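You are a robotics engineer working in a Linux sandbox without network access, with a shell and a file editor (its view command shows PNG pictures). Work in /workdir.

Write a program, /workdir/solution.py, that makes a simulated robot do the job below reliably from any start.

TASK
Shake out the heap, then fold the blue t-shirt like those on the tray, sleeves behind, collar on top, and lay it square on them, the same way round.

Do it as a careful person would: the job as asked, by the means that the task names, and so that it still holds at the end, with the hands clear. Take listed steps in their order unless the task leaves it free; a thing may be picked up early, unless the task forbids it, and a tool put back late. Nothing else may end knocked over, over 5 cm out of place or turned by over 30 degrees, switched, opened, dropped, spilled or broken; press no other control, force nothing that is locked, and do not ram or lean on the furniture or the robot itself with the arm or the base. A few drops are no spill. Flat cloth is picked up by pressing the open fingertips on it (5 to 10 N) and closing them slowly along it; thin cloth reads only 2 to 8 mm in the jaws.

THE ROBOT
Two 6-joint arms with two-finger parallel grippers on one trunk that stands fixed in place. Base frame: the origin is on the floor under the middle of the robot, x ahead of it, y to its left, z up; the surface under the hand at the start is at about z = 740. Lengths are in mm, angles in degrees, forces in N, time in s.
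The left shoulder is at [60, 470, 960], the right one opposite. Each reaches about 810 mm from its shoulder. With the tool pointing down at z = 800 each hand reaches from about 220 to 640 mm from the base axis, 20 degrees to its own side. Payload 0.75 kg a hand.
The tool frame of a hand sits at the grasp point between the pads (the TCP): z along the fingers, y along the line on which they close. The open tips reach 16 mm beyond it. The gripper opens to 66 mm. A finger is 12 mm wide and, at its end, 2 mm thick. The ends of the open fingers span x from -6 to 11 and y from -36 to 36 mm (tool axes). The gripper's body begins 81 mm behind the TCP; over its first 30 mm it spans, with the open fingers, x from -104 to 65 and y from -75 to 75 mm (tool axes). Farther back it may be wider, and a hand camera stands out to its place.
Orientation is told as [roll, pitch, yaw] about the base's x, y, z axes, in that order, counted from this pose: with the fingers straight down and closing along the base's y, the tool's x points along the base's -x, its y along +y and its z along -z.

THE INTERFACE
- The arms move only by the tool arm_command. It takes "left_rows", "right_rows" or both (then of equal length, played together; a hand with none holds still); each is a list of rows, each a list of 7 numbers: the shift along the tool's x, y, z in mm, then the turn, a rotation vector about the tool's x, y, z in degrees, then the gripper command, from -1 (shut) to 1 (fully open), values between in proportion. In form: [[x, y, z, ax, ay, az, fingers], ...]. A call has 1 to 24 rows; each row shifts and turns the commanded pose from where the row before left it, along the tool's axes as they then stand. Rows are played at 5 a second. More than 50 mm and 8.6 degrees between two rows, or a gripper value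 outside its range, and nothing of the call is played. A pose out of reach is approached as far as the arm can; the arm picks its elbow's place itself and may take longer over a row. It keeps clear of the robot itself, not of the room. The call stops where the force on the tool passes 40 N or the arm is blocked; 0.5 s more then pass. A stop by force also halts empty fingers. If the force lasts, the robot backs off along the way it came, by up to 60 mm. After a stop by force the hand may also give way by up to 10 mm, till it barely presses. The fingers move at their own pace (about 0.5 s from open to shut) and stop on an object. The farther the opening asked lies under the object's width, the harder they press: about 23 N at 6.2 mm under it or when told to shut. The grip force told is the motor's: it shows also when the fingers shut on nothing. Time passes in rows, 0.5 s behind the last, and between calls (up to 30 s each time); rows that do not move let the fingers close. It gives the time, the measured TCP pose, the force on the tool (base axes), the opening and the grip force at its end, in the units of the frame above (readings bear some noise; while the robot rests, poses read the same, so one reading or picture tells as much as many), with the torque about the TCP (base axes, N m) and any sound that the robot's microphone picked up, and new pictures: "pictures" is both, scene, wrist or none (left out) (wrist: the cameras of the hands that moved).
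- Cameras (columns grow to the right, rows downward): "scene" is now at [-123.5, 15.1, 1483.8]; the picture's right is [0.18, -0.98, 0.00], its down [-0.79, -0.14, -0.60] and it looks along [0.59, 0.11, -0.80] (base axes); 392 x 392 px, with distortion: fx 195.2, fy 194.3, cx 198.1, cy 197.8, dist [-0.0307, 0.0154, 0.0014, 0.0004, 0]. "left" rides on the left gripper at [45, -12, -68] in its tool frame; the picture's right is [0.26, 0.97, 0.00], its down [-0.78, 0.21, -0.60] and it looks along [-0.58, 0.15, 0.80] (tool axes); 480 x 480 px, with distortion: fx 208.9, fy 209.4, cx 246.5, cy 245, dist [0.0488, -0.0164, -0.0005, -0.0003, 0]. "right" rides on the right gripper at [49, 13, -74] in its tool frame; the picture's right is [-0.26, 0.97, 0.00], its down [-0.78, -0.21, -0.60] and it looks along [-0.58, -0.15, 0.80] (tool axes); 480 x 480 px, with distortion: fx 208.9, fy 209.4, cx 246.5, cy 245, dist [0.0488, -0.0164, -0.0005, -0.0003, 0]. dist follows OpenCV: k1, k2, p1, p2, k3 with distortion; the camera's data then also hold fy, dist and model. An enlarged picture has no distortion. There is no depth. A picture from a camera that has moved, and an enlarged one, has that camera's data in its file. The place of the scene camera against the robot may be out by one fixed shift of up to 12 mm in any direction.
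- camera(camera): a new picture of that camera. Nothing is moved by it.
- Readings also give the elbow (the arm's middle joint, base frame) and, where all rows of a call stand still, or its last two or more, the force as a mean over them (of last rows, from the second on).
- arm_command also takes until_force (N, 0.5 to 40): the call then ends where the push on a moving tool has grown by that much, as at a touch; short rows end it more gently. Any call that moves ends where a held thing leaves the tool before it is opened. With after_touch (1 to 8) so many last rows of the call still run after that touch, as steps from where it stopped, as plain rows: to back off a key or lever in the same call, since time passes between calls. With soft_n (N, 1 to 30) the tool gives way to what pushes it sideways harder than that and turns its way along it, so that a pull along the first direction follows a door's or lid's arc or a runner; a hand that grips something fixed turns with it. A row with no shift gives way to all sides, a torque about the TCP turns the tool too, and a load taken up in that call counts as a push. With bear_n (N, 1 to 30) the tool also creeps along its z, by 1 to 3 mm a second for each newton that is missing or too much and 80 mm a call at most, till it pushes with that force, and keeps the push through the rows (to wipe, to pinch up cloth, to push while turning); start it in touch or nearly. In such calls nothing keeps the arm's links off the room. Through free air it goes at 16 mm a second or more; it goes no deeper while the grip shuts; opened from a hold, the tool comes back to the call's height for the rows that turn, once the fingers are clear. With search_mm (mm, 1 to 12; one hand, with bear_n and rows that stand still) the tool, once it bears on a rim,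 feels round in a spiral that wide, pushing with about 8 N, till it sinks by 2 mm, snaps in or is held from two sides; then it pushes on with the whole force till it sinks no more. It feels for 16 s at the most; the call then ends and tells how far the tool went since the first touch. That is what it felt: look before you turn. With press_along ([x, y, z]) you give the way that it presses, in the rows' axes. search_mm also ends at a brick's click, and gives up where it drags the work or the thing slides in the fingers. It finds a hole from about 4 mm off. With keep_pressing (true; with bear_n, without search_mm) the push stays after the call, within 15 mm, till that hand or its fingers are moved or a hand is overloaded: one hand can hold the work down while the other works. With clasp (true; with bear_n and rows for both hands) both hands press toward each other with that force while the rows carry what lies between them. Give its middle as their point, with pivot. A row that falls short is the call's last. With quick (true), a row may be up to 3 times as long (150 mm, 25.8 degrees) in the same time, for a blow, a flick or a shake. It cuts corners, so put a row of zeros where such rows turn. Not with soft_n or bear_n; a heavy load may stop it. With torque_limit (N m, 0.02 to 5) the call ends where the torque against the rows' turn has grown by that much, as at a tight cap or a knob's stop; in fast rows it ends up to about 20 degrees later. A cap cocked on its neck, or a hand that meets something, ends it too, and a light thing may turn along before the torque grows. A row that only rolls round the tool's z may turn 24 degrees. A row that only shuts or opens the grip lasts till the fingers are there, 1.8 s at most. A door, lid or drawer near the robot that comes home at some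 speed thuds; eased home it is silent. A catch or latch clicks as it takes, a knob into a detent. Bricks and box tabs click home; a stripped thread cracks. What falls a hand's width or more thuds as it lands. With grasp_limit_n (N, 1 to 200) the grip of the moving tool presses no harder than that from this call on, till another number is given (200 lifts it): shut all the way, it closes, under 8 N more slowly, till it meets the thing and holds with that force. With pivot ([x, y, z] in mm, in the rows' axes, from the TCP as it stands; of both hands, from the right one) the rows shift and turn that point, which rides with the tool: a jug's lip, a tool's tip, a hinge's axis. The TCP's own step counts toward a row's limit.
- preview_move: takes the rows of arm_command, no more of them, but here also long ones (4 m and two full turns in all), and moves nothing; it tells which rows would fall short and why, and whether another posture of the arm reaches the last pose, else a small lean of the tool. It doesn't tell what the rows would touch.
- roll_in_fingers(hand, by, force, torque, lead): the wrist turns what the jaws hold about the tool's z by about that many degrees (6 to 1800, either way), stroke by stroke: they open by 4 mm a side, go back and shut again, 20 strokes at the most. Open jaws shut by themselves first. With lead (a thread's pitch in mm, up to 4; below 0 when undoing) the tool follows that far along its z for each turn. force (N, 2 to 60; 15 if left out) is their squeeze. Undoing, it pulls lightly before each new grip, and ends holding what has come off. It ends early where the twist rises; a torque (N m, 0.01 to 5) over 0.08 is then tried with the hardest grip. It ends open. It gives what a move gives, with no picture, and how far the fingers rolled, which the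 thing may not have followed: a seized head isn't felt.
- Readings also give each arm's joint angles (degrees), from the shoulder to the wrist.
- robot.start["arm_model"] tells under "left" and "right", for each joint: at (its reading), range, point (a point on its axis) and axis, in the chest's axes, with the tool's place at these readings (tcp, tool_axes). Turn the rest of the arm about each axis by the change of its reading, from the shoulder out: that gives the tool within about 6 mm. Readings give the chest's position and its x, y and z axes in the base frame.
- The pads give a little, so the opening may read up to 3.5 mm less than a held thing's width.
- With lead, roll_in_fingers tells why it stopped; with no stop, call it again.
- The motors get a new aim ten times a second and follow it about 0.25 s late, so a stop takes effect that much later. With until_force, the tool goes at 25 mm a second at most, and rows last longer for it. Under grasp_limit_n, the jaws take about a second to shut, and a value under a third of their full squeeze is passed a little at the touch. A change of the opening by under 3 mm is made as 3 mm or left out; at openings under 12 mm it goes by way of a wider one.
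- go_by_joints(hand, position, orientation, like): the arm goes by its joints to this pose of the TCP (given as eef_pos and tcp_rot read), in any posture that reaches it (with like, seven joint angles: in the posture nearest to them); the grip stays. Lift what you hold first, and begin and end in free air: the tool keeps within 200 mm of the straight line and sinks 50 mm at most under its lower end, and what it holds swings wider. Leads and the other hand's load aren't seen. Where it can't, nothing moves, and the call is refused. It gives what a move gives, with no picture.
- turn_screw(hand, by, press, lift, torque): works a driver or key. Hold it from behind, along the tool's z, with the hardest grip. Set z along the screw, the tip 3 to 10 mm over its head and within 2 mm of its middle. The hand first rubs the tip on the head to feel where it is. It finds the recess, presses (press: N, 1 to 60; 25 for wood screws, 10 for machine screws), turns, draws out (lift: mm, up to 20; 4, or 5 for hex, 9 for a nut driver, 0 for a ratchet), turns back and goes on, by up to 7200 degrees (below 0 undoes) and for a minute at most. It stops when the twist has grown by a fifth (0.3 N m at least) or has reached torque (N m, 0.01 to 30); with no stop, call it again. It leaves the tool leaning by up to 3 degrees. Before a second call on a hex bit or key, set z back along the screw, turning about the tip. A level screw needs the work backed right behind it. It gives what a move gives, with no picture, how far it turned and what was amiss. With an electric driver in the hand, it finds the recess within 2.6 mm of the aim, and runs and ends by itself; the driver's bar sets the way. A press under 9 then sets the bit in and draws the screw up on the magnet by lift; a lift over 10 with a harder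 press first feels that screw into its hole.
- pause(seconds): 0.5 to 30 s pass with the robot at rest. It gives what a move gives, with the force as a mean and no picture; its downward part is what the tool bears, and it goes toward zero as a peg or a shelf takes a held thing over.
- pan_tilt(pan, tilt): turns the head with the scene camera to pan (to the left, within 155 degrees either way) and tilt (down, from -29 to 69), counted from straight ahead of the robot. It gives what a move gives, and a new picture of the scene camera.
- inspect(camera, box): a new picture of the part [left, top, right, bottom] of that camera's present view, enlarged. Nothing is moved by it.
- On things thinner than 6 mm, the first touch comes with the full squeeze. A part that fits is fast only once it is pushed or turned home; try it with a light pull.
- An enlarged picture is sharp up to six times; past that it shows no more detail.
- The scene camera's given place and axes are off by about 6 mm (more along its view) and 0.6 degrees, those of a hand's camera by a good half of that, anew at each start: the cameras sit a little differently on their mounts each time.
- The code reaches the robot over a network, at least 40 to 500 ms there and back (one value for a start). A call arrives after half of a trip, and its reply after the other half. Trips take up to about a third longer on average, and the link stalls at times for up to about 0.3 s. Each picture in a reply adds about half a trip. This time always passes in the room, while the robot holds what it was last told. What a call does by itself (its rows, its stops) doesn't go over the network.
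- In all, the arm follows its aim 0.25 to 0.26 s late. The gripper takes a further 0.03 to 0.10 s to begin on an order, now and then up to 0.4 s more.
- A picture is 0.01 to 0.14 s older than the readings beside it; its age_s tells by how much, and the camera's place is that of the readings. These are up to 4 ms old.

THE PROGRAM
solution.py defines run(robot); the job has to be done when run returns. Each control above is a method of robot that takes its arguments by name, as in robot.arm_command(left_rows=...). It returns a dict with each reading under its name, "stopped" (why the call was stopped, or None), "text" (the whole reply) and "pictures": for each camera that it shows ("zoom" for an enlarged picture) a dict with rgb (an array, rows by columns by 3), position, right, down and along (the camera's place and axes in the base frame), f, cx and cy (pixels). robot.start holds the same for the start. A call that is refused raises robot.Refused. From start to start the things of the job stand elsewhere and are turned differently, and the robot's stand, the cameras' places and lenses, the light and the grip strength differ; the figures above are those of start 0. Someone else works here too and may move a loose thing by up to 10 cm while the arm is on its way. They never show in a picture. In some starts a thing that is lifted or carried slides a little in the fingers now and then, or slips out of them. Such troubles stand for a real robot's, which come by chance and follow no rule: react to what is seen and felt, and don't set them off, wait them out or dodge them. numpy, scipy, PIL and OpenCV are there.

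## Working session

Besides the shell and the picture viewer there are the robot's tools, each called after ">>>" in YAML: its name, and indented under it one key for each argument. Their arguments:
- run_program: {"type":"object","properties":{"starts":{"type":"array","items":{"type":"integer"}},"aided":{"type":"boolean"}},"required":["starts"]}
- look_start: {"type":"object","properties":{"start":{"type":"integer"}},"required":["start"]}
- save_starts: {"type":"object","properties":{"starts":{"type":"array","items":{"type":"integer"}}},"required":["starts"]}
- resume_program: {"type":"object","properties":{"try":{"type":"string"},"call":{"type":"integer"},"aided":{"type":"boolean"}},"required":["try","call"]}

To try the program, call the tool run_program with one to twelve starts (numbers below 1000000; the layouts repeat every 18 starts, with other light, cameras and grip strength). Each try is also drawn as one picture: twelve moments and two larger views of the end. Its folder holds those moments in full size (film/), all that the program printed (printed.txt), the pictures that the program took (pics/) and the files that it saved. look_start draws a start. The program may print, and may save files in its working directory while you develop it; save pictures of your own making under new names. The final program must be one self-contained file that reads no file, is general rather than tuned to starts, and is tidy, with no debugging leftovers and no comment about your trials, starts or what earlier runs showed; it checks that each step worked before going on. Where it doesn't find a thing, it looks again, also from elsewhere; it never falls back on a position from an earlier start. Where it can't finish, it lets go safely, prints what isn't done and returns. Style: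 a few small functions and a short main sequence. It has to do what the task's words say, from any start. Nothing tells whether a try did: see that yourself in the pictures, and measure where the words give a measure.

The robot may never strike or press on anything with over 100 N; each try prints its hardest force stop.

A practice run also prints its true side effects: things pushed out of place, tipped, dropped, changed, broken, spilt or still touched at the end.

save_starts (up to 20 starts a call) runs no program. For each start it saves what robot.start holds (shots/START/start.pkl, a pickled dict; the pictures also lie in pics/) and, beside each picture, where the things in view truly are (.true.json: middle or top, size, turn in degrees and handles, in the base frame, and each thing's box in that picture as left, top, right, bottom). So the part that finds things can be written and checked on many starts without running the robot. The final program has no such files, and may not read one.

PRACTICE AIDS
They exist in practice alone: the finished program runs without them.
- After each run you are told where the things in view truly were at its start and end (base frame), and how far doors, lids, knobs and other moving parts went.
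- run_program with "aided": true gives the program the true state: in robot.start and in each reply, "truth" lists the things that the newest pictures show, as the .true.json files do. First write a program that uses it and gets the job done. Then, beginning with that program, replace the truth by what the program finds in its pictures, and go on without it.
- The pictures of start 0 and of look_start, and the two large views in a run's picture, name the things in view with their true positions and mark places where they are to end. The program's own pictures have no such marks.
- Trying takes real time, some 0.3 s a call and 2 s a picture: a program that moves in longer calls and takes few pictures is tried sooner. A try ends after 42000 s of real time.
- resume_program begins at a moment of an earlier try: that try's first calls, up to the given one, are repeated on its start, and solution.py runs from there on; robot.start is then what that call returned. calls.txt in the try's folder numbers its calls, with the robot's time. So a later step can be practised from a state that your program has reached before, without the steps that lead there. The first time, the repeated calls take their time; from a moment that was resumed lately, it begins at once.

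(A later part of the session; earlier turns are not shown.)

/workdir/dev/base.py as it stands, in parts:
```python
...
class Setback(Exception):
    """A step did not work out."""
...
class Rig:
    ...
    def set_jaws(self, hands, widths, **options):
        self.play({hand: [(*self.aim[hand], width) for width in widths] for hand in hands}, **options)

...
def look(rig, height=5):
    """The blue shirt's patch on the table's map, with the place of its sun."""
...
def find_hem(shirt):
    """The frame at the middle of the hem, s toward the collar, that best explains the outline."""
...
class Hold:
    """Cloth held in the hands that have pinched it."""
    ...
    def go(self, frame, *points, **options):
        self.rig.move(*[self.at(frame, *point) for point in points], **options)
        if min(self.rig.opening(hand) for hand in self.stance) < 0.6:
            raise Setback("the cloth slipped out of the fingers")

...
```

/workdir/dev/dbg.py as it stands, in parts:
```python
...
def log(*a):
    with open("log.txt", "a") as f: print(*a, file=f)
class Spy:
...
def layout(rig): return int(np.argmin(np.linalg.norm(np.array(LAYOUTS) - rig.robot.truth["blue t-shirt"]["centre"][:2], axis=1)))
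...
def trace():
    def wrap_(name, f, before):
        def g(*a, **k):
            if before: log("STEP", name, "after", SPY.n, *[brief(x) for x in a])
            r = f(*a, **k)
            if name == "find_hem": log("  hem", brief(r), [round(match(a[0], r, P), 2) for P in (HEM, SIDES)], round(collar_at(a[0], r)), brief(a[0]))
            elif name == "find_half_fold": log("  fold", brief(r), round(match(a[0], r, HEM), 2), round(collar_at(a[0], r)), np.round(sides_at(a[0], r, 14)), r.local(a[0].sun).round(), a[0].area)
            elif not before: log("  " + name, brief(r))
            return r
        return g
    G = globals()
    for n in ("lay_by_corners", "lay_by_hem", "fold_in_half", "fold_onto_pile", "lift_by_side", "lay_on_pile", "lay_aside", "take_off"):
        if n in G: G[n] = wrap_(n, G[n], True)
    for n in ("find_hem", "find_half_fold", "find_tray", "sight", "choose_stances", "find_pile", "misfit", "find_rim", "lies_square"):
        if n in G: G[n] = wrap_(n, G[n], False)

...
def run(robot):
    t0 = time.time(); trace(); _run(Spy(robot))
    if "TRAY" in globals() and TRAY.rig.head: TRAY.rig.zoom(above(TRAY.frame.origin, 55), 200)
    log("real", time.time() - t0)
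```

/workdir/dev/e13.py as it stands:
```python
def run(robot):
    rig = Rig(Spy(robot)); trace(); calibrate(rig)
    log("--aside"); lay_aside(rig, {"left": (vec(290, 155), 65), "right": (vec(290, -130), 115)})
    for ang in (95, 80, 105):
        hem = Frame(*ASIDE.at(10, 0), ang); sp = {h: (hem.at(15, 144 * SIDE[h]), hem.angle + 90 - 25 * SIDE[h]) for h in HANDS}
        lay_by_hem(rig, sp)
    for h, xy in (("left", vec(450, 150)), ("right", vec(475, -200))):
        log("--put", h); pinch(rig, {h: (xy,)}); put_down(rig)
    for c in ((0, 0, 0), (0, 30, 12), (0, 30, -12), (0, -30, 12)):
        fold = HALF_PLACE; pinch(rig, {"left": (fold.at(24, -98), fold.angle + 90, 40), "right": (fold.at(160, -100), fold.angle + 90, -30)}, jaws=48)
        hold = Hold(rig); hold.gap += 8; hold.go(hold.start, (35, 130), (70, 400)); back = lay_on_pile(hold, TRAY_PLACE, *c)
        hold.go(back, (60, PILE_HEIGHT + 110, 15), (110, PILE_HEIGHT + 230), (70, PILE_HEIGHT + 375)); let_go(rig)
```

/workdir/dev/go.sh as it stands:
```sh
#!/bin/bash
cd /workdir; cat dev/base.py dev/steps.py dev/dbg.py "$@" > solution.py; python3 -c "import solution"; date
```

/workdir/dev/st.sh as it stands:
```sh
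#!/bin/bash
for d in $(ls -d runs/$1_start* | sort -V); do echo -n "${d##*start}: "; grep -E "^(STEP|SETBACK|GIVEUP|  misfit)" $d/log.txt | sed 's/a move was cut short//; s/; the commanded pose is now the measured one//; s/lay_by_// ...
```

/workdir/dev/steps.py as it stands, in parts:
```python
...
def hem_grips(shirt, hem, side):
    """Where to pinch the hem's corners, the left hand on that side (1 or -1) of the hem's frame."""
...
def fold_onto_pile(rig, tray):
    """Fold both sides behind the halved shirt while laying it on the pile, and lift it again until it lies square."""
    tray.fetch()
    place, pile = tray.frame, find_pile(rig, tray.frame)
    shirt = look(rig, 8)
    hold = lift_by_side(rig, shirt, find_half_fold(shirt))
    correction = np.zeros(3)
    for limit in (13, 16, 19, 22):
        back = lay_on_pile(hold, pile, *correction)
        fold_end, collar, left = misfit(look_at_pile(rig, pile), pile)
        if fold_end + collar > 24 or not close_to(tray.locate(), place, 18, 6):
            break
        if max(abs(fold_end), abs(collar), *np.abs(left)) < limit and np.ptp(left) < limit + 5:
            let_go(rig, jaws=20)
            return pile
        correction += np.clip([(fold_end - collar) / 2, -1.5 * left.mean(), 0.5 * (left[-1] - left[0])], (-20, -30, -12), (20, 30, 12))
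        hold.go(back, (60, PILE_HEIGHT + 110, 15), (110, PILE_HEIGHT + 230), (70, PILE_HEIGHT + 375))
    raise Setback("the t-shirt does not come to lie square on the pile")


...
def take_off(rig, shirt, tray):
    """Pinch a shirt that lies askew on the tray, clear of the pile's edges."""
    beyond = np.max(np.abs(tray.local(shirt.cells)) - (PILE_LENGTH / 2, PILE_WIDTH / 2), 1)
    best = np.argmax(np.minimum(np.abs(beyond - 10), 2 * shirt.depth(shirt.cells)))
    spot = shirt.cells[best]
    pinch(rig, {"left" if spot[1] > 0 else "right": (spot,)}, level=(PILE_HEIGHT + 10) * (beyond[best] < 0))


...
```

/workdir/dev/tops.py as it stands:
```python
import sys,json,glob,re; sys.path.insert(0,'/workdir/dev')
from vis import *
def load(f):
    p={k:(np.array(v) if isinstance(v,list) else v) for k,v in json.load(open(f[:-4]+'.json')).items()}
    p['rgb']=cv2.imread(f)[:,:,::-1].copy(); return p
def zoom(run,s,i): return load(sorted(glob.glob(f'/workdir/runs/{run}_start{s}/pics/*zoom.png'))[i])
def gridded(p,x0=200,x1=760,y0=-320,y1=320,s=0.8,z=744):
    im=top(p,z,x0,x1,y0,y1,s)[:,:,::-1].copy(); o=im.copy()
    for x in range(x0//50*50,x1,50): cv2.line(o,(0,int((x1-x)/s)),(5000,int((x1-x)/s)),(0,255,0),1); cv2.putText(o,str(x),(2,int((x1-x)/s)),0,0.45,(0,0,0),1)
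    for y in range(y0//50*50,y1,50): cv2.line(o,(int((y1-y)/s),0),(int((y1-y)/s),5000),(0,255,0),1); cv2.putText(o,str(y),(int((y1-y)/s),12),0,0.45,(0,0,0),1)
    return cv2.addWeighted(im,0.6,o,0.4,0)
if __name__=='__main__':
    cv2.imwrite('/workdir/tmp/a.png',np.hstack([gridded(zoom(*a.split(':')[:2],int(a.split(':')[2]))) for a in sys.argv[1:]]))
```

```bash
cd /workdir && sed -i 's/as f: print(\*a, file=f)/as f: f.write(" ".join(map(str, a)) + "\\n")/' dev/dbg.py && sed -i 's/^TRAY_PLACE = \(.*\)$/TRAY_PLACE = \1\nBULGE = 8.0                         # by which the thick sides of a folded shirt seem to stand out/' dev/steps.py && cat > dev/dry.sh <<'EOF'
#!/bin/bash
cd /workdir; dev/go.sh $1 >/dev/null; python3 dev/fake.py 013 6 2,3,4,6,6 2 2>&1 | tail -400| cut -c1-130 | sed 's/\. */ /g; s/  */ /g' | awk '{k=$1 $2; if ($1=="CLOSE"||$1=="DECK") k=$1; if ($1=="JOINT"||$1=="CLOSE"||$1=="DECK") {if(n[k]++%4==0) print} else {delete n; print}}'
EOF
chmod +x dev/dry.sh; dev/dry.sh dev/e13.py
```

```text
 sight [3 2, 4 2, 0 0]
 sight [6 3, -4 5, 0 0]
--aside
STEP lay_aside after 5 {'left': [290 0, 155 0, 65 0], 'right': [290 0, -130 0, 115 0]}
 choose_stances {'left': [-24 0, 5 0], 'right': [26 0, 5 0]}
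STEP lay_by_hem after 17 {'left': [296 0, -38 0, 160 0], 'right': [583 0, -12 0, 210 0]}
 choose_stances {'left': [-105 0, 5 0], 'right': [61 0, 40 0]}
STEP lay_by_hem after 29 {'left': [302 0, -0 0, 145 0], 'right': [585 0, -50 0, 195 0]}
 choose_stances {'left': [-123 0, 5 0], 'right': [79 0, 45 0]}
STEP lay_by_hem after 41 {'left': [298 0, -63 0, 170 0], 'right': [576 0, 12 0, 220 0]}
 choose_stances {'left': [-96 0, 5 0], 'right': [53 0, 40 0]}
--put left
 choose_stances {'left': [-39 0, 5 0]}
--put right
 choose_stances {'right': [33 0, 5 0]}
 choose_stances {'left': [-76 0, 10 0], 'right': [-63 0, -35 0]}
STEP lay_on_pile after 80 F[475, -200, -72] 0 0 0
JOINT right [ 511 -240 1030 ] 579 [ 15 38 45 35 106 79 ] 22 0
 choose_stances {'left': [-76 0, 10 0], 'right': [-63 0, -35 0]}
STEP lay_on_pile after 93 F[475, -200, -72] 0 30 12
JOINT right [ 512 -240 1030 ] 579 [ 15 38 46 35 105 79 ] 22 0
 choose_stances {'left': [-76 0, 10 0], 'right': [-63 0, -35 0]}
STEP lay_on_pile after 106 F[475, -200, -72] 0 30 -12
JOINT right [ 511 -240 1031 ] 578 [ 14 38 46 35 105 79 ] 22 0
 choose_stances {'left': [-76 0, 10 0], 'right': [-63 0, -35 0]}
STEP lay_on_pile after 119 F[475, -200, -72] 0 -30 12
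JOINT right [ 511 -240 1030 ] 578 [ 15 38 46 35 105 79 ] 22 0
```

```bash
cd /workdir && sed -i 's/0.5 \* (left\[-1\] - left\[0\])/0.5 * (left[0] - left[-1])/' dev/steps.py
cat > dev/fault.py <<'EOF'
F = dict(n=0, done=False, t0=None, lay=None, k=0)
_go, _next = Hold.go, next_step
def _go2(self, *a, **k):
    _go(self, *a, **k); f = FAULTS.get(F["lay"])
    if f and len(f) == 3 and not F["done"] and any(sys._getframe(i).f_code.co_name == f[0] for i in range(1, 4)):
        F["n"] += 1
        if F["n"] == f[1]: F["done"] = True; self.rig.set_jaws([f[2]], [30]); raise Setback("FORCED")
Hold.go = _go2
def next_step(rig, tray):
    if F["lay"] is None: F["lay"] = layout(rig); F["t0"] = time.time()
    F["k"] += 1; f = FAULTS.get(F["lay"])
    if time.time() - F["t0"] > LIMIT: look(rig); log("GIVEUP time"); return True
    if f == ("flip",) and F["k"] in (2, 3):
        shirt = look(rig); hem = find_hem(shirt)
        (lay_aside if F["k"] == 2 else lay_by_hem)(rig, hem_grips(shirt, hem, -1 if F["k"] == 2 else 1)); return False
    r = _next(rig, tray)
    if r and f == ("off",) and not F["done"]: F["done"] = True; return False
    return r
EOF
cat > dev/e14.py <<'EOF'
LIMIT = 4500
FAULTS = {1: ("lay_by_corners", 4, "left"), 4: ("lay_by_hem", 2, "right"), 5: ("fold_in_half", 2, "left"), 7: ("lay_on_pile", 2, "right"), 10: ("flip",), 13: ("off",)}
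EOF
dev/go.sh dev/fault.py dev/e14.py; python3 dev/t_tray2.py 017 | head -20
```

```text
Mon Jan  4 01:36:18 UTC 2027
179 [ 7.31 -2.93  0.18  0.63  0.29] [3.67 7.78 0.58 0.11 0.18] [0.33 0.38 0.42 0.43 0.43 0.43 0.45 0.45 0.45 0.45]
('017_start8', 23) [7.9  6.35 0.15 0.33]
('017_start9', 7) [  2.28 -20.     0.18   0.66]
('017_start9', 8) [  2.07 -20.27   0.07   0.68]
('017_start9', 10) [  1.9  -19.97   0.05   0.68]
('017_start9', 19) [9.21 5.58 0.64 0.38]
```

>>> run_program:
  starts: [0,1,3,4,5,6,7,8,9,10,13,14]
  aided: true

```text
start 0: the program ran to its end; ended at 1299 s after 1329 calls; force stops 0; side effects: tee tray was pushed out of place; picture: runs/019_start0/film.png
truly, at the start (base frame, mm): blue t-shirt middle [459.0, 52.0, 774.0], its own corners (two of the hem, then the upper outer ends) [[384.0, 78.0, 741.0], [453.0, 58.0, 741.0], [461.0, -58.0, 741.0], [442.0, 143.0, 741.0]], the middle of its top edge [529.0, -6.0, 748.0], 20% lying open
truly, at the end (base frame, mm): blue t-shirt middle [400.0, 133.0, 760.0], its own corners (two of the hem, then the upper outer ends) [[448.0, -3.0, 749.0], [338.0, 127.0, 783.0], [371.0, 83.0, 768.0], [526.0, 52.0, 749.0]], the middle of its top edge [390.0, 138.0, 797.0], 26% lying open; folded white t-shirt middle [443.0, -180.0, 776.0], turned -71.0 degrees

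start 1: the program ran to its end; ended at 442 s after 198 calls; force stops 0; side effects: none; picture: runs/019_start1/film.png
truly, at the start (base frame, mm): blue t-shirt middle [443.0, -81.0, 774.0], its own corners (two of the hem, then the upper outer ends) [[365.0, -66.0, 741.0], [436.0, -76.0, 741.0], [462.0, -190.0, 741.0], [412.0, 7.0, 741.0]], the middle of its top edge [521.0, -128.0, 748.0], 20% lying open
truly, at the end (base frame, mm): blue t-shirt middle [456.0, 132.0, 748.0], its own corners (two of the hem, then the upper outer ends) [[622.0, 80.0, 743.0], [337.0, 66.0, 743.0], [310.0, 32.0, 746.0], [621.0, 161.0, 742.0]], the middle of its top edge [506.0, 21.0, 742.0], 51% lying open; folded white t-shirt middle [445.0, -539.0, 776.0], turned -74.0 degrees; folded yellow t-shirt middle [454.0, -531.0, 755.0], turned -77.0 degrees; linen tray middle [449.0, -533.0, 746.0], turned -75.0 degrees

start 3: the program ran to its end; ended at 584 s after 442 calls; force stops 0; side effects: none; picture: runs/019_start3/film.png
truly, at the start (base frame, mm): blue t-shirt middle [464.0, 125.0, 774.0], its own corners (two of the hem, then the upper outer ends) [[386.0, 106.0, 741.0], [455.0, 127.0, 741.0], [526.0, 35.0, 741.0], [398.0, 192.0, 741.0]], the middle of its top edge [554.0, 115.0, 748.0], 20% lying open; folded white t-shirt middle [441.0, -440.0, 776.0], turned -65.0 degrees; folded yellow t-shirt middle [448.0, -433.0, 755.0], turned -68.0 degrees; linen tray middle [443.0, -434.0, 746.0], turned -67.0 degrees
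truly, at the end (base frame, mm): blue t-shirt middle [333.0, 53.0, 748.0], its own corners (two of the hem, then the upper outer ends) [[310.0, 313.0, 744.0], [514.0, 123.0, 749.0], [381.0, -157.0, 761.0], [251.0, 201.0, 743.0]], the middle of its top edge [256.0, -57.0, 743.0], 55% lying open; folded white t-shirt middle [443.0, -441.0, 776.0], turned -66.0 degrees; folded yellow t-shirt middle [446.0, -433.0, 755.0], turned -69.0 degrees; linen tray middle [437.0, -433.0, 746.0], turned -70.0 degrees

start 4: the program ran to its end; ended at 421 s after 198 calls; force stops 0; side effects: none; picture: runs/019_start4/film.png
truly, at the start (base frame, mm): blue t-shirt middle [392.0, 70.0, 774.0], its own corners (two of the hem, then the upper outer ends) [[314.0, 86.0, 741.0], [385.0, 75.0, 741.0], [409.0, -39.0, 741.0], [363.0, 159.0, 741.0]], the middle of its top edge [469.0, 21.0, 748.0], 20% lying open; folded white t-shirt middle [459.0, -394.0, 776.0], turned -86.0 degrees; folded yellow t-shirt middle [469.0, -392.0, 755.0], turned -88.0 degrees; linen tray middle [464.0, -389.0, 746.0], turned -87.0 degrees
truly, at the end (base frame, mm): blue t-shirt middle [316.0, -23.0, 753.0], its own corners (two of the hem, then the upper outer ends) [[316.0, 261.0, 750.0], [349.0, -22.0, 750.0], [313.0, -261.0, 752.0], [455.0, -18.0, 746.0]], the middle of its top edge [292.0, -153.0, 743.0], 33% lying open; folded white t-shirt middle [459.0, -394.0, 776.0], turned -86.0 degrees; folded yellow t-shirt middle [469.0, -392.0, 755.0], turned -88.0 degrees; linen tray middle [464.0, -389.0, 746.0], turned -87.0 degrees

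start 5: the program ran to its end; ended at 438 s after 225 calls; force stops 0; side effects: none; picture: runs/019_start5/film.png
truly, at the start (base frame, mm): blue t-shirt middle [372.0, 30.0, 774.0], its own corners (two of the hem, then the upper outer ends) [[293.0, 18.0, 741.0], [364.0, 33.0, 741.0], [427.0, -65.0, 741.0], [313.0, 103.0, 741.0]], the middle of its top edge [461.0, 13.0, 748.0], 20% lying open; folded white t-shirt middle [395.0, -456.0, 776.0], turned -77.0 degrees; folded yellow t-shirt middle [406.0, -443.0, 755.0], turned -80.0 degrees; linen tray middle [399.0, -450.0, 746.0], turned -79.0 degrees
truly, at the end (base frame, mm): blue t-shirt middle [460.0, 128.0, 748.0], its own corners (two of the hem, then the upper outer ends) [[646.0, 93.0, 742.0], [355.0, 26.0, 752.0], [318.0, 33.0, 741.0], [617.0, 178.0, 744.0]], the middle of its top edge [492.0, 18.0, 743.0], 50% lying open; folded white t-shirt middle [395.0, -456.0, 776.0], turned -77.0 degrees; folded yellow t-shirt middle [406.0, -443.0, 755.0], turned -80.0 degrees; linen tray middle [399.0, -450.0, 746.0], turned -79.0 degrees

start 6: the program ran to its end; ended at 556 s after 338 calls; force stops 0; side effects: none; picture: runs/019_start6/film.png
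truly, at the start (base frame, mm): blue t-shirt middle [496.0, 59.0, 774.0], its own corners (two of the hem, then the upper outer ends) [[418.0, 42.0, 741.0], [487.0, 62.0, 741.0], [555.0, -33.0, 741.0], [433.0, 128.0, 741.0]], the middle of its top edge [586.0, 47.0, 748.0], 20% lying open; folded white t-shirt middle [500.0, -411.0, 776.0], turned -78.0 degrees; folded yellow t-shirt middle [511.0, -399.0, 755.0], turned -81.0 degrees; linen tray middle [504.0, -405.0, 746.0], turned -79.0 degrees
truly, at the end (base frame, mm): blue t-shirt middle [444.0, 118.0, 750.0], its own corners (two of the hem, then the upper outer ends) [[309.0, -46.0, 765.0], [569.0, -21.0, 767.0], [548.0, 257.0, 757.0], [288.0, 225.0, 751.0]], the middle of its top edge [454.0, 176.0, 743.0], 59% lying open; folded white t-shirt middle [481.0, -415.0, 776.0], turned -78.0 degrees; folded yellow t-shirt middle [496.0, -402.0, 755.0], turned -80.0 degrees; linen tray middle [496.0, -406.0, 746.0], turned -78.0 degrees

start 7: the program ran to its end; ended at 472 s after 279 calls; force stops 0; side effects: none; picture: runs/019_start7/film.png
truly, at the start (base frame, mm): blue t-shirt middle [368.0, 77.0, 774.0], its own corners (two of the hem, then the upper outer ends) [[288.0, 75.0, 741.0], [360.0, 81.0, 741.0], [409.0, -25.0, 741.0], [318.0, 157.0, 741.0]], the middle of its top edge [454.0, 48.0, 748.0], 20% lying open
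truly, at the end (base frame, mm): blue t-shirt middle [374.0, 13.0, 745.0], its own corners (two of the hem, then the upper outer ends) [[301.0, 277.0, 760.0], [460.0, 42.0, 753.0], [282.0, -207.0, 741.0], [564.0, 101.0, 748.0]], the middle of its top edge [465.0, -134.0, 742.0], 63% lying open; folded white t-shirt middle [371.0, -474.0, 776.0], turned -83.0 degrees; folded yellow t-shirt middle [389.0, -466.0, 755.0], turned -84.0 degrees; linen tray middle [390.0, -468.0, 746.0], turned -83.0 degrees

start 8: the program ran to its end; ended at 272 s after 158 calls; force stops 0; side effects: none; picture: runs/019_start8/film.png
truly, at the start (base frame, mm): blue t-shirt middle [412.0, 107.0, 774.0], its own corners (two of the hem, then the upper outer ends) [[345.0, 62.0, 741.0], [403.0, 106.0, 741.0], [501.0, 43.0, 741.0], [327.0, 148.0, 741.0]], the middle of its top edge [500.0, 128.0, 748.0], 20% lying open
truly, at the end (base frame, mm): blue t-shirt middle [356.0, -410.0, 798.0], its own corners (two of the hem, then the upper outer ends) [[429.0, -424.0, 788.0], [459.0, -445.0, 788.0], [387.0, -370.0, 797.0], [335.0, -441.0, 788.0]], the middle of its top edge [464.0, -411.0, 801.0], 27% lying open; folded white t-shirt middle [360.0, -412.0, 776.0], turned -92.0 degrees; folded yellow t-shirt middle [369.0, -414.0, 755.0], turned -94.0 degrees; linen tray middle [365.0, -405.0, 746.0], turned -92.0 degrees

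start 9: the program ran to its end; ended at 465 s after 311 calls; force stops 0; side effects: none; picture: runs/019_start9/film.png
truly, at the start (base frame, mm): blue t-shirt middle [386.0, -59.0, 774.0], its own corners (two of the hem, then the upper outer ends) [[306.0, -57.0, 741.0], [378.0, -55.0, 741.0], [422.0, -163.0, 741.0], [341.0, 23.0, 741.0]], the middle of its top edge [470.0, -93.0, 748.0], 20% lying open; folded white t-shirt middle [351.0, -532.0, 776.0], turned -71.0 degrees; folded yellow t-shirt middle [360.0, -521.0, 755.0], turned -73.0 degrees; linen tray middle [355.0, -526.0, 746.0], turned -72.0 degrees
truly, at the end (base frame, mm): blue t-shirt middle [415.0, 40.0, 748.0], its own corners (two of the hem, then the upper outer ends) [[416.0, -61.0, 750.0], [370.0, -146.0, 751.0], [624.0, -66.0, 743.0], [291.0, 259.0, 757.0]], the middle of its top edge [504.0, 163.0, 742.0], 67% lying open; folded white t-shirt middle [335.0, -547.0, 776.0], turned -67.0 degrees; folded yellow t-shirt middle [350.0, -535.0, 755.0], turned -70.0 degrees; linen tray middle [358.0, -528.0, 746.0], turned -71.0 degrees

start 10: the program ran to its end; ended at 423 s after 213 calls; force stops 0; side effects: none; picture: runs/019_start10/film.png
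truly, at the start (base frame, mm): blue t-shirt middle [455.0, 83.0, 774.0], its own corners (two of the hem, then the upper outer ends) [[379.0, 60.0, 741.0], [447.0, 85.0, 741.0], [523.0, -3.0, 741.0], [386.0, 146.0, 741.0]], the middle of its top edge [546.0, 79.0, 748.0], 20% lying open; folded white t-shirt middle [463.0, -448.0, 776.0], turned -98.0 degrees; folded yellow t-shirt middle [473.0, -448.0, 755.0], turned -101.0 degrees; linen tray middle [469.0, -444.0, 746.0], turned -100.0 degrees
truly, at the end (base frame, mm): blue t-shirt middle [506.0, 79.0, 755.0], its own corners (two of the hem, then the upper outer ends) [[485.0, 114.0, 743.0], [637.0, 19.0, 741.0], [692.0, -17.0, 741.0], [322.0, 214.0, 753.0]], the middle of its top edge [516.0, 130.0, 741.0], 36% lying open; folded white t-shirt middle [463.0, -448.0, 776.0], turned -98.0 degrees; folded yellow t-shirt middle [473.0, -448.0, 755.0], turned -101.0 degrees; linen tray middle [469.0, -444.0, 746.0], turned -100.0 degrees

start 13: the program ran to its end; ended at 1486 s after 1239 calls; force stops 1, the hardest at 40 N; side effects: tee pile was pushed out of place; tee tray was pushed out of place; tee pile was pushed out of place; picture: runs/019_start13/film.png
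truly, at the start (base frame, mm): blue t-shirt middle [383.0, 5.0, 774.0], its own corners (two of the hem, then the upper outer ends) [[305.0, -15.0, 741.0], [374.0, 7.0, 741.0], [447.0, -84.0, 741.0], [316.0, 71.0, 741.0]], the middle of its top edge [473.0, -3.0, 748.0], 20% lying open; folded white t-shirt middle [401.0, -447.0, 776.0], turned -107.0 degrees; folded yellow t-shirt middle [410.0, -444.0, 755.0], turned -109.0 degrees; linen tray middle [407.0, -444.0, 746.0], turned -108.0 degrees
truly, at the end (base frame, mm): blue t-shirt middle [366.0, 176.0, 759.0], its own corners (two of the hem, then the upper outer ends) [[474.0, 152.0, 762.0], [306.0, 175.0, 745.0], [402.0, 116.0, 741.0], [502.0, 169.0, 755.0]], the middle of its top edge [313.0, 121.0, 769.0], 22% lying open; folded yellow t-shirt middle [503.0, -386.0, 750.0], turned 105.0 degrees

start 14: the program ran to its end; ended at 324 s after 188 calls; force stops 0; side effects: none; picture: runs/019_start14/film.png
truly, at the start (base frame, mm): blue t-shirt middle [406.0, 88.0, 774.0], its own corners (two of the hem, then the upper outer ends) [[326.0, 77.0, 741.0], [397.0, 91.0, 741.0], [458.0, -8.0, 741.0], [348.0, 162.0, 741.0]], the middle of its top edge [494.0, 69.0, 748.0], 20% lying open; folded white t-shirt middle [355.0, -390.0, 776.0], turned -73.0 degrees; folded yellow t-shirt middle [364.0, -377.0, 755.0], turned -75.0 degrees; linen tray middle [358.0, -384.0, 746.0], turned -74.0 degrees
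truly, at the end (base frame, mm): blue t-shirt middle [334.0, -400.0, 799.0], its own corners (two of the hem, then the upper outer ends) [[395.0, -358.0, 788.0], [426.0, -399.0, 788.0], [341.0, -348.0, 796.0], [331.0, -411.0, 791.0]], the middle of its top edge [446.0, -379.0, 789.0], 28% lying open; folded white t-shirt middle [346.0, -399.0, 776.0], turned -72.0 degrees; folded yellow t-shirt middle [355.0, -386.0, 755.0], turned -75.0 degrees; linen tray middle [349.0, -393.0, 746.0], turned -74.0 degrees
```

```bash
cd /workdir && dev/st.sh 019 | sed 's/SETBACK Trying again: //g; s/  misfit //g; s/lay_on_pile@[0-9]* //g; s/fold_onto_pile/pile/g; s/fold_in_half/half/g; s/lift_by_side/lift/g'; python3 dev/fin.py 019 0,1,3,4,5,6,7,8,9,10,13,14 look_at_pile -1 | sed 's/, /,/g'
```

```text
0: corners@7 hem@28 half@41 pile@53 lift@75 [[0,-20,-11,-10,-6,-3,-3]] [the t-shirt does not come to lie square on the pile] [the tray's rim is not under the fingers] [the tray's rim is not under the fingers] [the tray's rim is not under the fingers] [the tray's rim is not under the fingers] [the tray could not be slid into place] [the tray's rim is not under the fingers] [the tray's rim is not under the fingers] [the tray's rim is not under the fingers] [the tray's rim is not under the fingers] [the tray could not be slid into place] [the tray's rim is not under the fingers] [the tray's rim is not under the fingers] [the tray's rim is not under the fingers] [the tray's rim is not under the fingers] [the tray could not be slid into place] [the tray's rim is not under the fingers] [the tray's rim is not under the fingers] [the tray's rim is not under the fingers] [the tray's rim is not under the fingers] [the tray could not be slid into place] [the tray's rim is not under the fingers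] [the tray's rim is not under the fingers] [the tray's rim is not under the fingers] [the tray's rim is not under the fingers] [the tray could not be slid into place] [the tray's rim is not under the fingers] [the tray's rim is not under the fingers] [the tray's rim is not under the fingers] [the tray's rim is not under the fingers] [the tray could not be slid into place] [the tray's rim is not under the fingers] [the tray's rim is not under the fingers] [the tray's rim is not under the fingers] [the tray's rim is not under the fingers] [the tray could not be slid into place] [the tray's rim is not under the fingers] [the tray's rim is not under the fingers] [the tray's rim is not under the fingers] [the tray's rim is not under the fingers] [the tray could not be slid into place] [the tray's rim is not under the fingers] [the tray's rim is not under the fingers] [the tray's rim is not under the fingers] [the tray's rim is not under the fingers] [the tray could not be slid into place] [the tray's rim is not under the fingers] [the tray's rim is not under the fingers] [the tray's rim is not under the fingers] [the tray's rim is not under the fingers] [the tray could not be slid into place] [the tray's rim is not under the fingers] [the tray's rim is not under the fingers] [the tray's rim is not under the fingers] [the tray's rim is not under the fingers] [the tray could not be slid into place] [the tray's rim is not under the fingers] [the tray's rim is not under the fingers] [the tray's rim is not under the fingers] [the tray's rim is not under the fingers] [the tray could not be slid into place] [the tray's rim is not under the fingers] [the tray's rim is not under the fingers] [the tray's rim is not under the fingers] [the tray's rim is not under the fingers] [the tray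 could not be slid into place] [the tray's rim is not under the fingers] [the tray's rim is not under the fingers] [the tray's rim is not under the fingers] [the tray's rim is not under the fingers] [the tray could not be slid into place] [the tray's rim is not under the fingers] [the tray's rim is not under the fingers] [the tray's rim is not under the fingers] [the tray's rim is not under the fingers] [the tray could not be slid into place] [the tray's rim is not under the fingers] [the tray's rim is not under the fingers] [the tray's rim is not under the fingers] [the tray's rim is not under the fingers] [the tray could not be slid into place] [the tray's rim is not under the fingers] [the tray's rim is not under the fingers] [the tray's rim is not under the fingers] [the tray's rim is not under the fingers] [the tray could not be slid into place] [the tray's rim is not under the fingers] [the tray's rim is not under the fingers] [the tray's rim is not under the fingers] [the tray's rim is not under the fingers] [the tray could not be slid into place] [the tray's rim is not under the fingers] [the tray's rim is not under the fingers] [the tray's rim is not under the fingers] [the tray's rim is not under the fingers] [the tray could not be slid into place] [the tray's rim is not under the fingers] [the tray's rim is not under the fingers] [the tray's rim is not under the fingers] [the tray's rim is not under the fingers] [the tray could not be slid into place] [the tray's rim is not under the fingers] [the tray's rim is not under the fingers] [the tray's rim is not under the fingers] [the tray's rim is not under the fingers] [the tray could not be slid into place] [the tray's rim is not under the fingers] [the tray's rim is not under the fingers] [the tray's rim is not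 under the fingers] [the tray's rim is not under the fingers] [the tray could not be slid into place] [the tray's rim is not under the fingers] [the tray's rim is not under the fingers] [the tray's rim is not under the fingers] [the tray's rim is not under the fingers] [the tray could not be slid into place] [the tray's rim is not under the fingers] [the tray's rim is not under the fingers] [the tray's rim is not under the fingers] [the tray's rim is not under the fingers] [the tray could not be slid into place] [the tray's rim is not under the fingers] [the tray's rim is not under the fingers] [the tray's rim is not under the fingers] [the tray's rim is not under the fingers] [the tray could not be slid into place] [the tray's rim is not under the fingers] [the tray's rim is not under the fingers] [the tray's rim is not under the fingers] [the tray's rim is not under the fingers] [the tray could not be slid into place] [the tray's rim is not under the fingers] [the tray's rim is not under the fingers] [the tray's rim is not under the fingers] [the tray's rim is not under the fingers] [the tray could not be slid into place] [the tray's rim is not under the fingers] [the tray's rim is not under the fingers] [the tray's rim is not under the fingers] [the tray's rim is not under the fingers] [the tray could not be slid into place] [the tray's rim is not under the fingers] [the tray's rim is not under the fingers] [the tray's rim is not under the fingers] [the tray's rim is not under the fingers] [the tray could not be slid into place] [the tray's rim is not under the fingers] [the tray's rim is not under the fingers] [the tray's rim is not under the fingers] [the tray's rim is not under the fingers] [the tray could not be slid into place] [the tray's rim is not under the fingers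] [the tray's rim is not under the fingers] [the tray's rim is not under the fingers] [the tray's rim is not under the fingers] [the tray could not be slid into place] [the tray's rim is not under the fingers] [the tray's rim is not under the fingers] [the tray's rim is not under the fingers] [the tray's rim is not under the fingers] [the tray could not be slid into place] [the tray's rim is not under the fingers] [the tray's rim is not under the fingers] [the tray's rim is not under the fingers] [the tray's rim is not under the fingers] [the tray could not be slid into place] [the tray's rim is not under the fingers] [the tray's rim is not under the fingers] [the tray's rim is not under the fingers] [the tray's rim is not under the fingers] [the tray could not be slid into place] [the tray's rim is not under the fingers] [the tray's rim is not under the fingers] [the tray's rim is not under the fingers] [the tray's rim is not under the fingers] [the tray could not be slid into place] [the tray's rim is not under the fingers] [the tray's rim is not under the fingers] [the tray's rim is not under the fingers] [the tray's rim is not under the fingers] [the tray could not be slid into place] [SETBACK Not done: the blue t-shirt does not lie folded on the pile.] [the tray's rim is not under the fingers] [the tray's rim is not under the fingers] [the tray's rim is not under the fingers] [the tray's rim is not under the fingers] [the tray could not be slid into place] [the tray's rim is not under the fingers] [the tray's rim is not under the fingers] [the tray's rim is not under the fingers] [the tray's rim is not under the fingers] [the tray could not be slid into place] [the tray's rim is not under the fingers] [the tray's rim is not under the fingers] [the tray's rim is not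 under the fingers] [the tray's rim is not under the fingers] [the tray could not be slid into place] [the tray's rim is not under the fingers] [the tray's rim is not under the fingers] [the tray's rim is not under the fingers] [the tray's rim is not under the fingers] [the tray could not be slid into place] [SETBACK Not done: the tray is not back in its place.] 
1: corners@7 [FORCED] corners@28 [the hands would be in each other's way] corners@30 [a pinch caught too little cloth] corners@39 corners@54 corners@70 hem@86 lay_aside@99 corners@113 corners@128 hem@144 lay_aside@157 lay_aside@171 half@185 [GIVEUP time] 
3: corners@7 hem@27 half@40 pile@52 lift@72 [a pinch caught too little cloth] pile@80 lift@84 [a pinch caught too little cloth] pile@92 lift@96 [a pinch caught too little cloth] pile@104 lift@108 [a pinch caught too little cloth] pile@116 lift@120 [[43,-19,0,-24,2,6,-8]] [the t-shirt does not come to lie square on the pile] [the fingers missed the tray's rim] [the fingers missed the tray's rim] [the fingers missed the tray's rim] [the fingers missed the tray's rim] [the tray could not be slid into place] [the fingers missed the tray's rim] [the fingers missed the tray's rim] [the fingers missed the tray's rim] [the fingers missed the tray's rim] [the tray could not be slid into place] [the fingers missed the tray's rim] [the fingers missed the tray's rim] [the fingers missed the tray's rim] [the fingers missed the tray's rim] [the tray could not be slid into place] [the fingers missed the tray's rim] [the fingers missed the tray's rim] [the fingers missed the tray's rim] [the fingers missed the tray's rim] [the tray could not be slid into place] [the fingers missed the tray's rim] corners@378 corners@393 corners@410 corners@426 [GIVEUP time] 
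4: corners@7 hem@29 [FORCED] corners@49 corners@64 corners@80 corners@96 corners@113 corners@130 corners@147 corners@163 corners@180 [GIVEUP time] 
5: corners@7 hem@27 half@40 [FORCED] corners@59 hem@75 lay_aside@88 lay_aside@102 corners@116 lay_aside@132 lay_aside@146 corners@160 [a pinch caught too little cloth] corners@169 corners@184 hem@199 half@212 [GIVEUP time] 
6: corners@7 hem@28 half@41 pile@53 [the fingers missed the tray's rim] lift@120 [[31,-8,2,-9,-4,4,-12]] [[24,2,5,-5,-1,11,0]] [the t-shirt does not come to lie square on the pile] [the fingers missed the tray's rim] [the fingers missed the tray's rim] corners@227 hem@242 lay_aside@255 corners@269 corners@286 [a pinch caught too little cloth] corners@295 hem@311 lay_aside@324 [GIVEUP time] 
7: corners@7 hem@27 half@40 pile@52 lift@74 [FORCED] [the fingers missed the tray's rim] [the fingers missed the tray's rim] [the fingers missed the tray's rim] corners@150 corners@165 corners@181 corners@198 corners@214 corners@230 corners@247 corners@263 [GIVEUP time] 
8: corners@7 hem@28 half@41 pile@53 lift@75 [[4,3,7,13,17,18,15]] [[4,11,6,3,-1,-6,-10]] [[4,13,8,4,1,-4,-8]] [the fingers missed the tray's rim] [the fingers missed the tray's rim] 
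9: corners@7 hem@27 half@40 pile@52 lift@74 [[7,12,-6,7,12,20,24]] [[7,8,-21,-3,-8,-11,-5]] [[7,8,-12,14,3,-3,-4]] [[7,12,-14,9,5,-6,-17]] [[7,10,-16,10,6,-6,-17]] take_off@112 [the fingers missed the tray's rim] [the fingers missed the tray's rim] [the fingers missed the tray's rim] [the fingers missed the tray's rim] [the tray could not be slid into place] corners@214 lay_aside@230 corners@245 [a pinch caught too little cloth] corners@254 [a pinch caught too little cloth] corners@263 corners@279 corners@295 [GIVEUP time] 
10: corners@7 lay_aside@27 hem@40 lay_aside@54 lay_aside@68 corners@82 corners@99 corners@115 corners@132 corners@150 corners@166 corners@183 [a pinch caught too little cloth] corners@192 [ (row 1 (right hand): the held thing left the tool)] [GIVEUP time] 
13: corners@7 hem@28 half@41 pile@53 lift@73 [[36,-14,-20,-12,-2,-9,-13]] [[18,7,9,-4,1,2,-5]] [the t-shirt does not come to lie square on the pile] [the fingers missed the tray's rim] [the fingers missed the tray's rim] [the fingers missed the tray's rim] [the fingers missed the tray's rim] [the tray could not be slid into place] [the fingers missed the tray's rim] [the fingers missed the tray's rim] [the fingers missed the tray's rim] [the fingers missed the tray's rim] [the tray could not be slid into place] [the fingers missed the tray's rim] [the fingers missed the tray's rim] [the fingers missed the tray's rim] [the fingers missed the tray's rim] [the tray could not be slid into place] [the fingers missed the tray's rim] [the fingers missed the tray's rim] [the fingers missed the tray's rim] [the fingers missed the tray's rim] [the tray could not be slid into place] [the fingers missed the tray's rim] [the fingers missed the tray's rim] [the fingers missed the tray's rim] [the fingers missed the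 tray's rim] [the tray could not be slid into place] [the fingers missed the tray's rim] [the fingers missed the tray's rim] [the fingers missed the tray's rim] [the fingers missed the tray's rim] [the tray could not be slid into place] [the fingers missed the tray's rim] [the fingers missed the tray's rim] [the fingers missed the tray's rim] [the fingers missed the tray's rim] [the tray could not be slid into place] [the fingers missed the tray's rim] [the fingers missed the tray's rim] [the fingers missed the tray's rim] [the fingers missed the tray's rim] [the tray could not be slid into place] [the fingers missed the tray's rim] [the fingers missed the tray's rim] [the fingers missed the tray's rim] [the fingers missed the tray's rim] [the tray could not be slid into place] [the fingers missed the tray's rim] [the fingers missed the tray's rim] [the fingers missed the tray's rim] [the fingers missed the tray's rim] [the tray could not be slid into place] [the fingers missed the tray's rim] [the fingers missed the tray's rim] [the fingers missed the tray's rim] [the fingers missed the tray's rim] [the tray could not be slid into place] [the fingers missed the tray's rim] [the fingers missed the tray's rim] [the fingers missed the tray's rim] [the fingers missed the tray's rim] [the tray could not be slid into place] [the fingers missed the tray's rim] [the fingers missed the tray's rim] [the fingers missed the tray's rim] [the fingers missed the tray's rim] [the tray could not be slid into place] [the fingers missed the tray's rim] [the fingers missed the tray's rim] [the fingers missed the tray's rim] [the fingers missed the tray's rim] [the tray could not be slid into place] [the fingers missed the tray's rim] [the fingers missed the tray's rim] [the fingers missed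 the tray's rim] [ (row 4 (right hand): the force on the tool passed its limit at 40 N (the readings are from after the stop))] [the tray could not be slid into place] take_off@865 [the tray's rim is not under the fingers] [the fingers missed the tray's rim] [the fingers missed the tray's rim] [the fingers missed the tray's rim] [the tray could not be slid into place] take_off@924 [the tray's rim is not under the fingers] [the tray's rim is not under the fingers] [the tray's rim is not under the fingers] [the tray's rim is not under the fingers] [the tray could not be slid into place] [the tray's rim is not under the fingers] [the tray's rim is not under the fingers] [the tray's rim is not under the fingers] [the tray's rim is not under the fingers] [the tray could not be slid into place] [the tray's rim is not under the fingers] [the tray's rim is not under the fingers] [the tray's rim is not under the fingers] [the tray's rim is not under the fingers] [the tray could not be slid into place] [the tray's rim is not under the fingers] [the tray's rim is not under the fingers] [the tray's rim is not under the fingers] [the tray's rim is not under the fingers] [the tray could not be slid into place] [the tray's rim is not under the fingers] [the tray's rim is not under the fingers] [the tray's rim is not under the fingers] [the tray's rim is not under the fingers] [the tray could not be slid into place] [the tray's rim is not under the fingers] [the tray's rim is not under the fingers] [the tray's rim is not under the fingers] [the tray's rim is not under the fingers] [the tray could not be slid into place] [GIVEUP time] [the tray's rim is not under the fingers] [the tray's rim is not under the fingers] [the tray's rim is not under the fingers] [the tray's rim is not under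 the fingers] [the tray could not be slid into place] [the tray's rim is not under the fingers] [the tray's rim is not under the fingers] [the tray's rim is not under the fingers] [the tray's rim is not under the fingers] [the tray could not be slid into place] [the tray's rim is not under the fingers] [the tray's rim is not under the fingers] [the tray's rim is not under the fingers] [the tray's rim is not under the fingers] [the tray could not be slid into place] [the tray's rim is not under the fingers] [the tray's rim is not under the fingers] [the tray's rim is not under the fingers] [the tray's rim is not under the fingers] [the tray could not be slid into place] [SETBACK Not done: the tray is not back in its place.] 
14: corners@7 hem@28 half@41 pile@53 lift@75 [[7,-7,-2,9,5,-1,-6]] [[7,-8,0,7,5,-1,-6]] [ (out of reach)] [ (out of reach)] [ (out of reach)] [the tray could not be slid into place] [ (out of reach)] [ (out of reach)] [ (out of reach)] [ (out of reach)] [the tray could not be slid into place] [ (out of reach)] [ (out of reach)] [ (out of reach)] [ (out of reach)] [the tray could not be slid into place] [ (out of reach)] [ (out of reach)] [ (out of reach)] [ (out of reach)] [the tray could not be slid into place] [SETBACK Not done: the tray is not back in its place.] 
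0 corners [[-104,67,13],[-84,-117,15],[73,83,9],[94,-82,15]] own [[-1,-71,1],[-56,-98,9],[20,-31,17],[-17,2,7]] neck [21,-113,1] top 53.0 open 0.26
3 corners [[-154,87,14],[-124,-75,16],[71,-64,14],[76,83,8]] own [[-37,-27,1],[-43,71,28],[-40,45,27],[-32,16,3]] neck [79,30,8] top 50.0 open 0.27
6 corners [[-137,61,25],[-88,-91,6],[87,81,5],[112,-24,13]] own [[-45,-41,1],[-33,34,27],[10,51,15],[-16,5,4]] neck [82,43,1] top 59.0 open 0.26
8 corners [[-103,94,31],[-100,-85,7],[98,-90,12],[105,67,1]] own [[68,-10,1],[98,-31,1],[25,43,10],[-25,-30,1]] neck [100,6,14] top 44.0 open 0.27
9 corners [[-114,-97,15],[-66,114,10],[99,-95,4],[118,38,13]] own [[21,-46,1],[64,-34,11],[-4,35,12],[-2,-44,1]] neck [98,-6,12] top 46.0 open 0.27
13 corners [[-125,88,24],[-94,-86,17],[104,85,-1],[106,-73,13]] own [[-42,-16,1],[-40,67,35],[45,45,12],[-25,9,7]] neck [103,42,1] top 52.0 open 0.29
14 corners [[-113,-85,19],[-82,105,4],[90,92,8],[97,-95,7]] own [[60,23,1],[77,-25,1],[12,50,9],[-17,-7,4]] neck [102,-13,2] top 47.0 open 0.28
```

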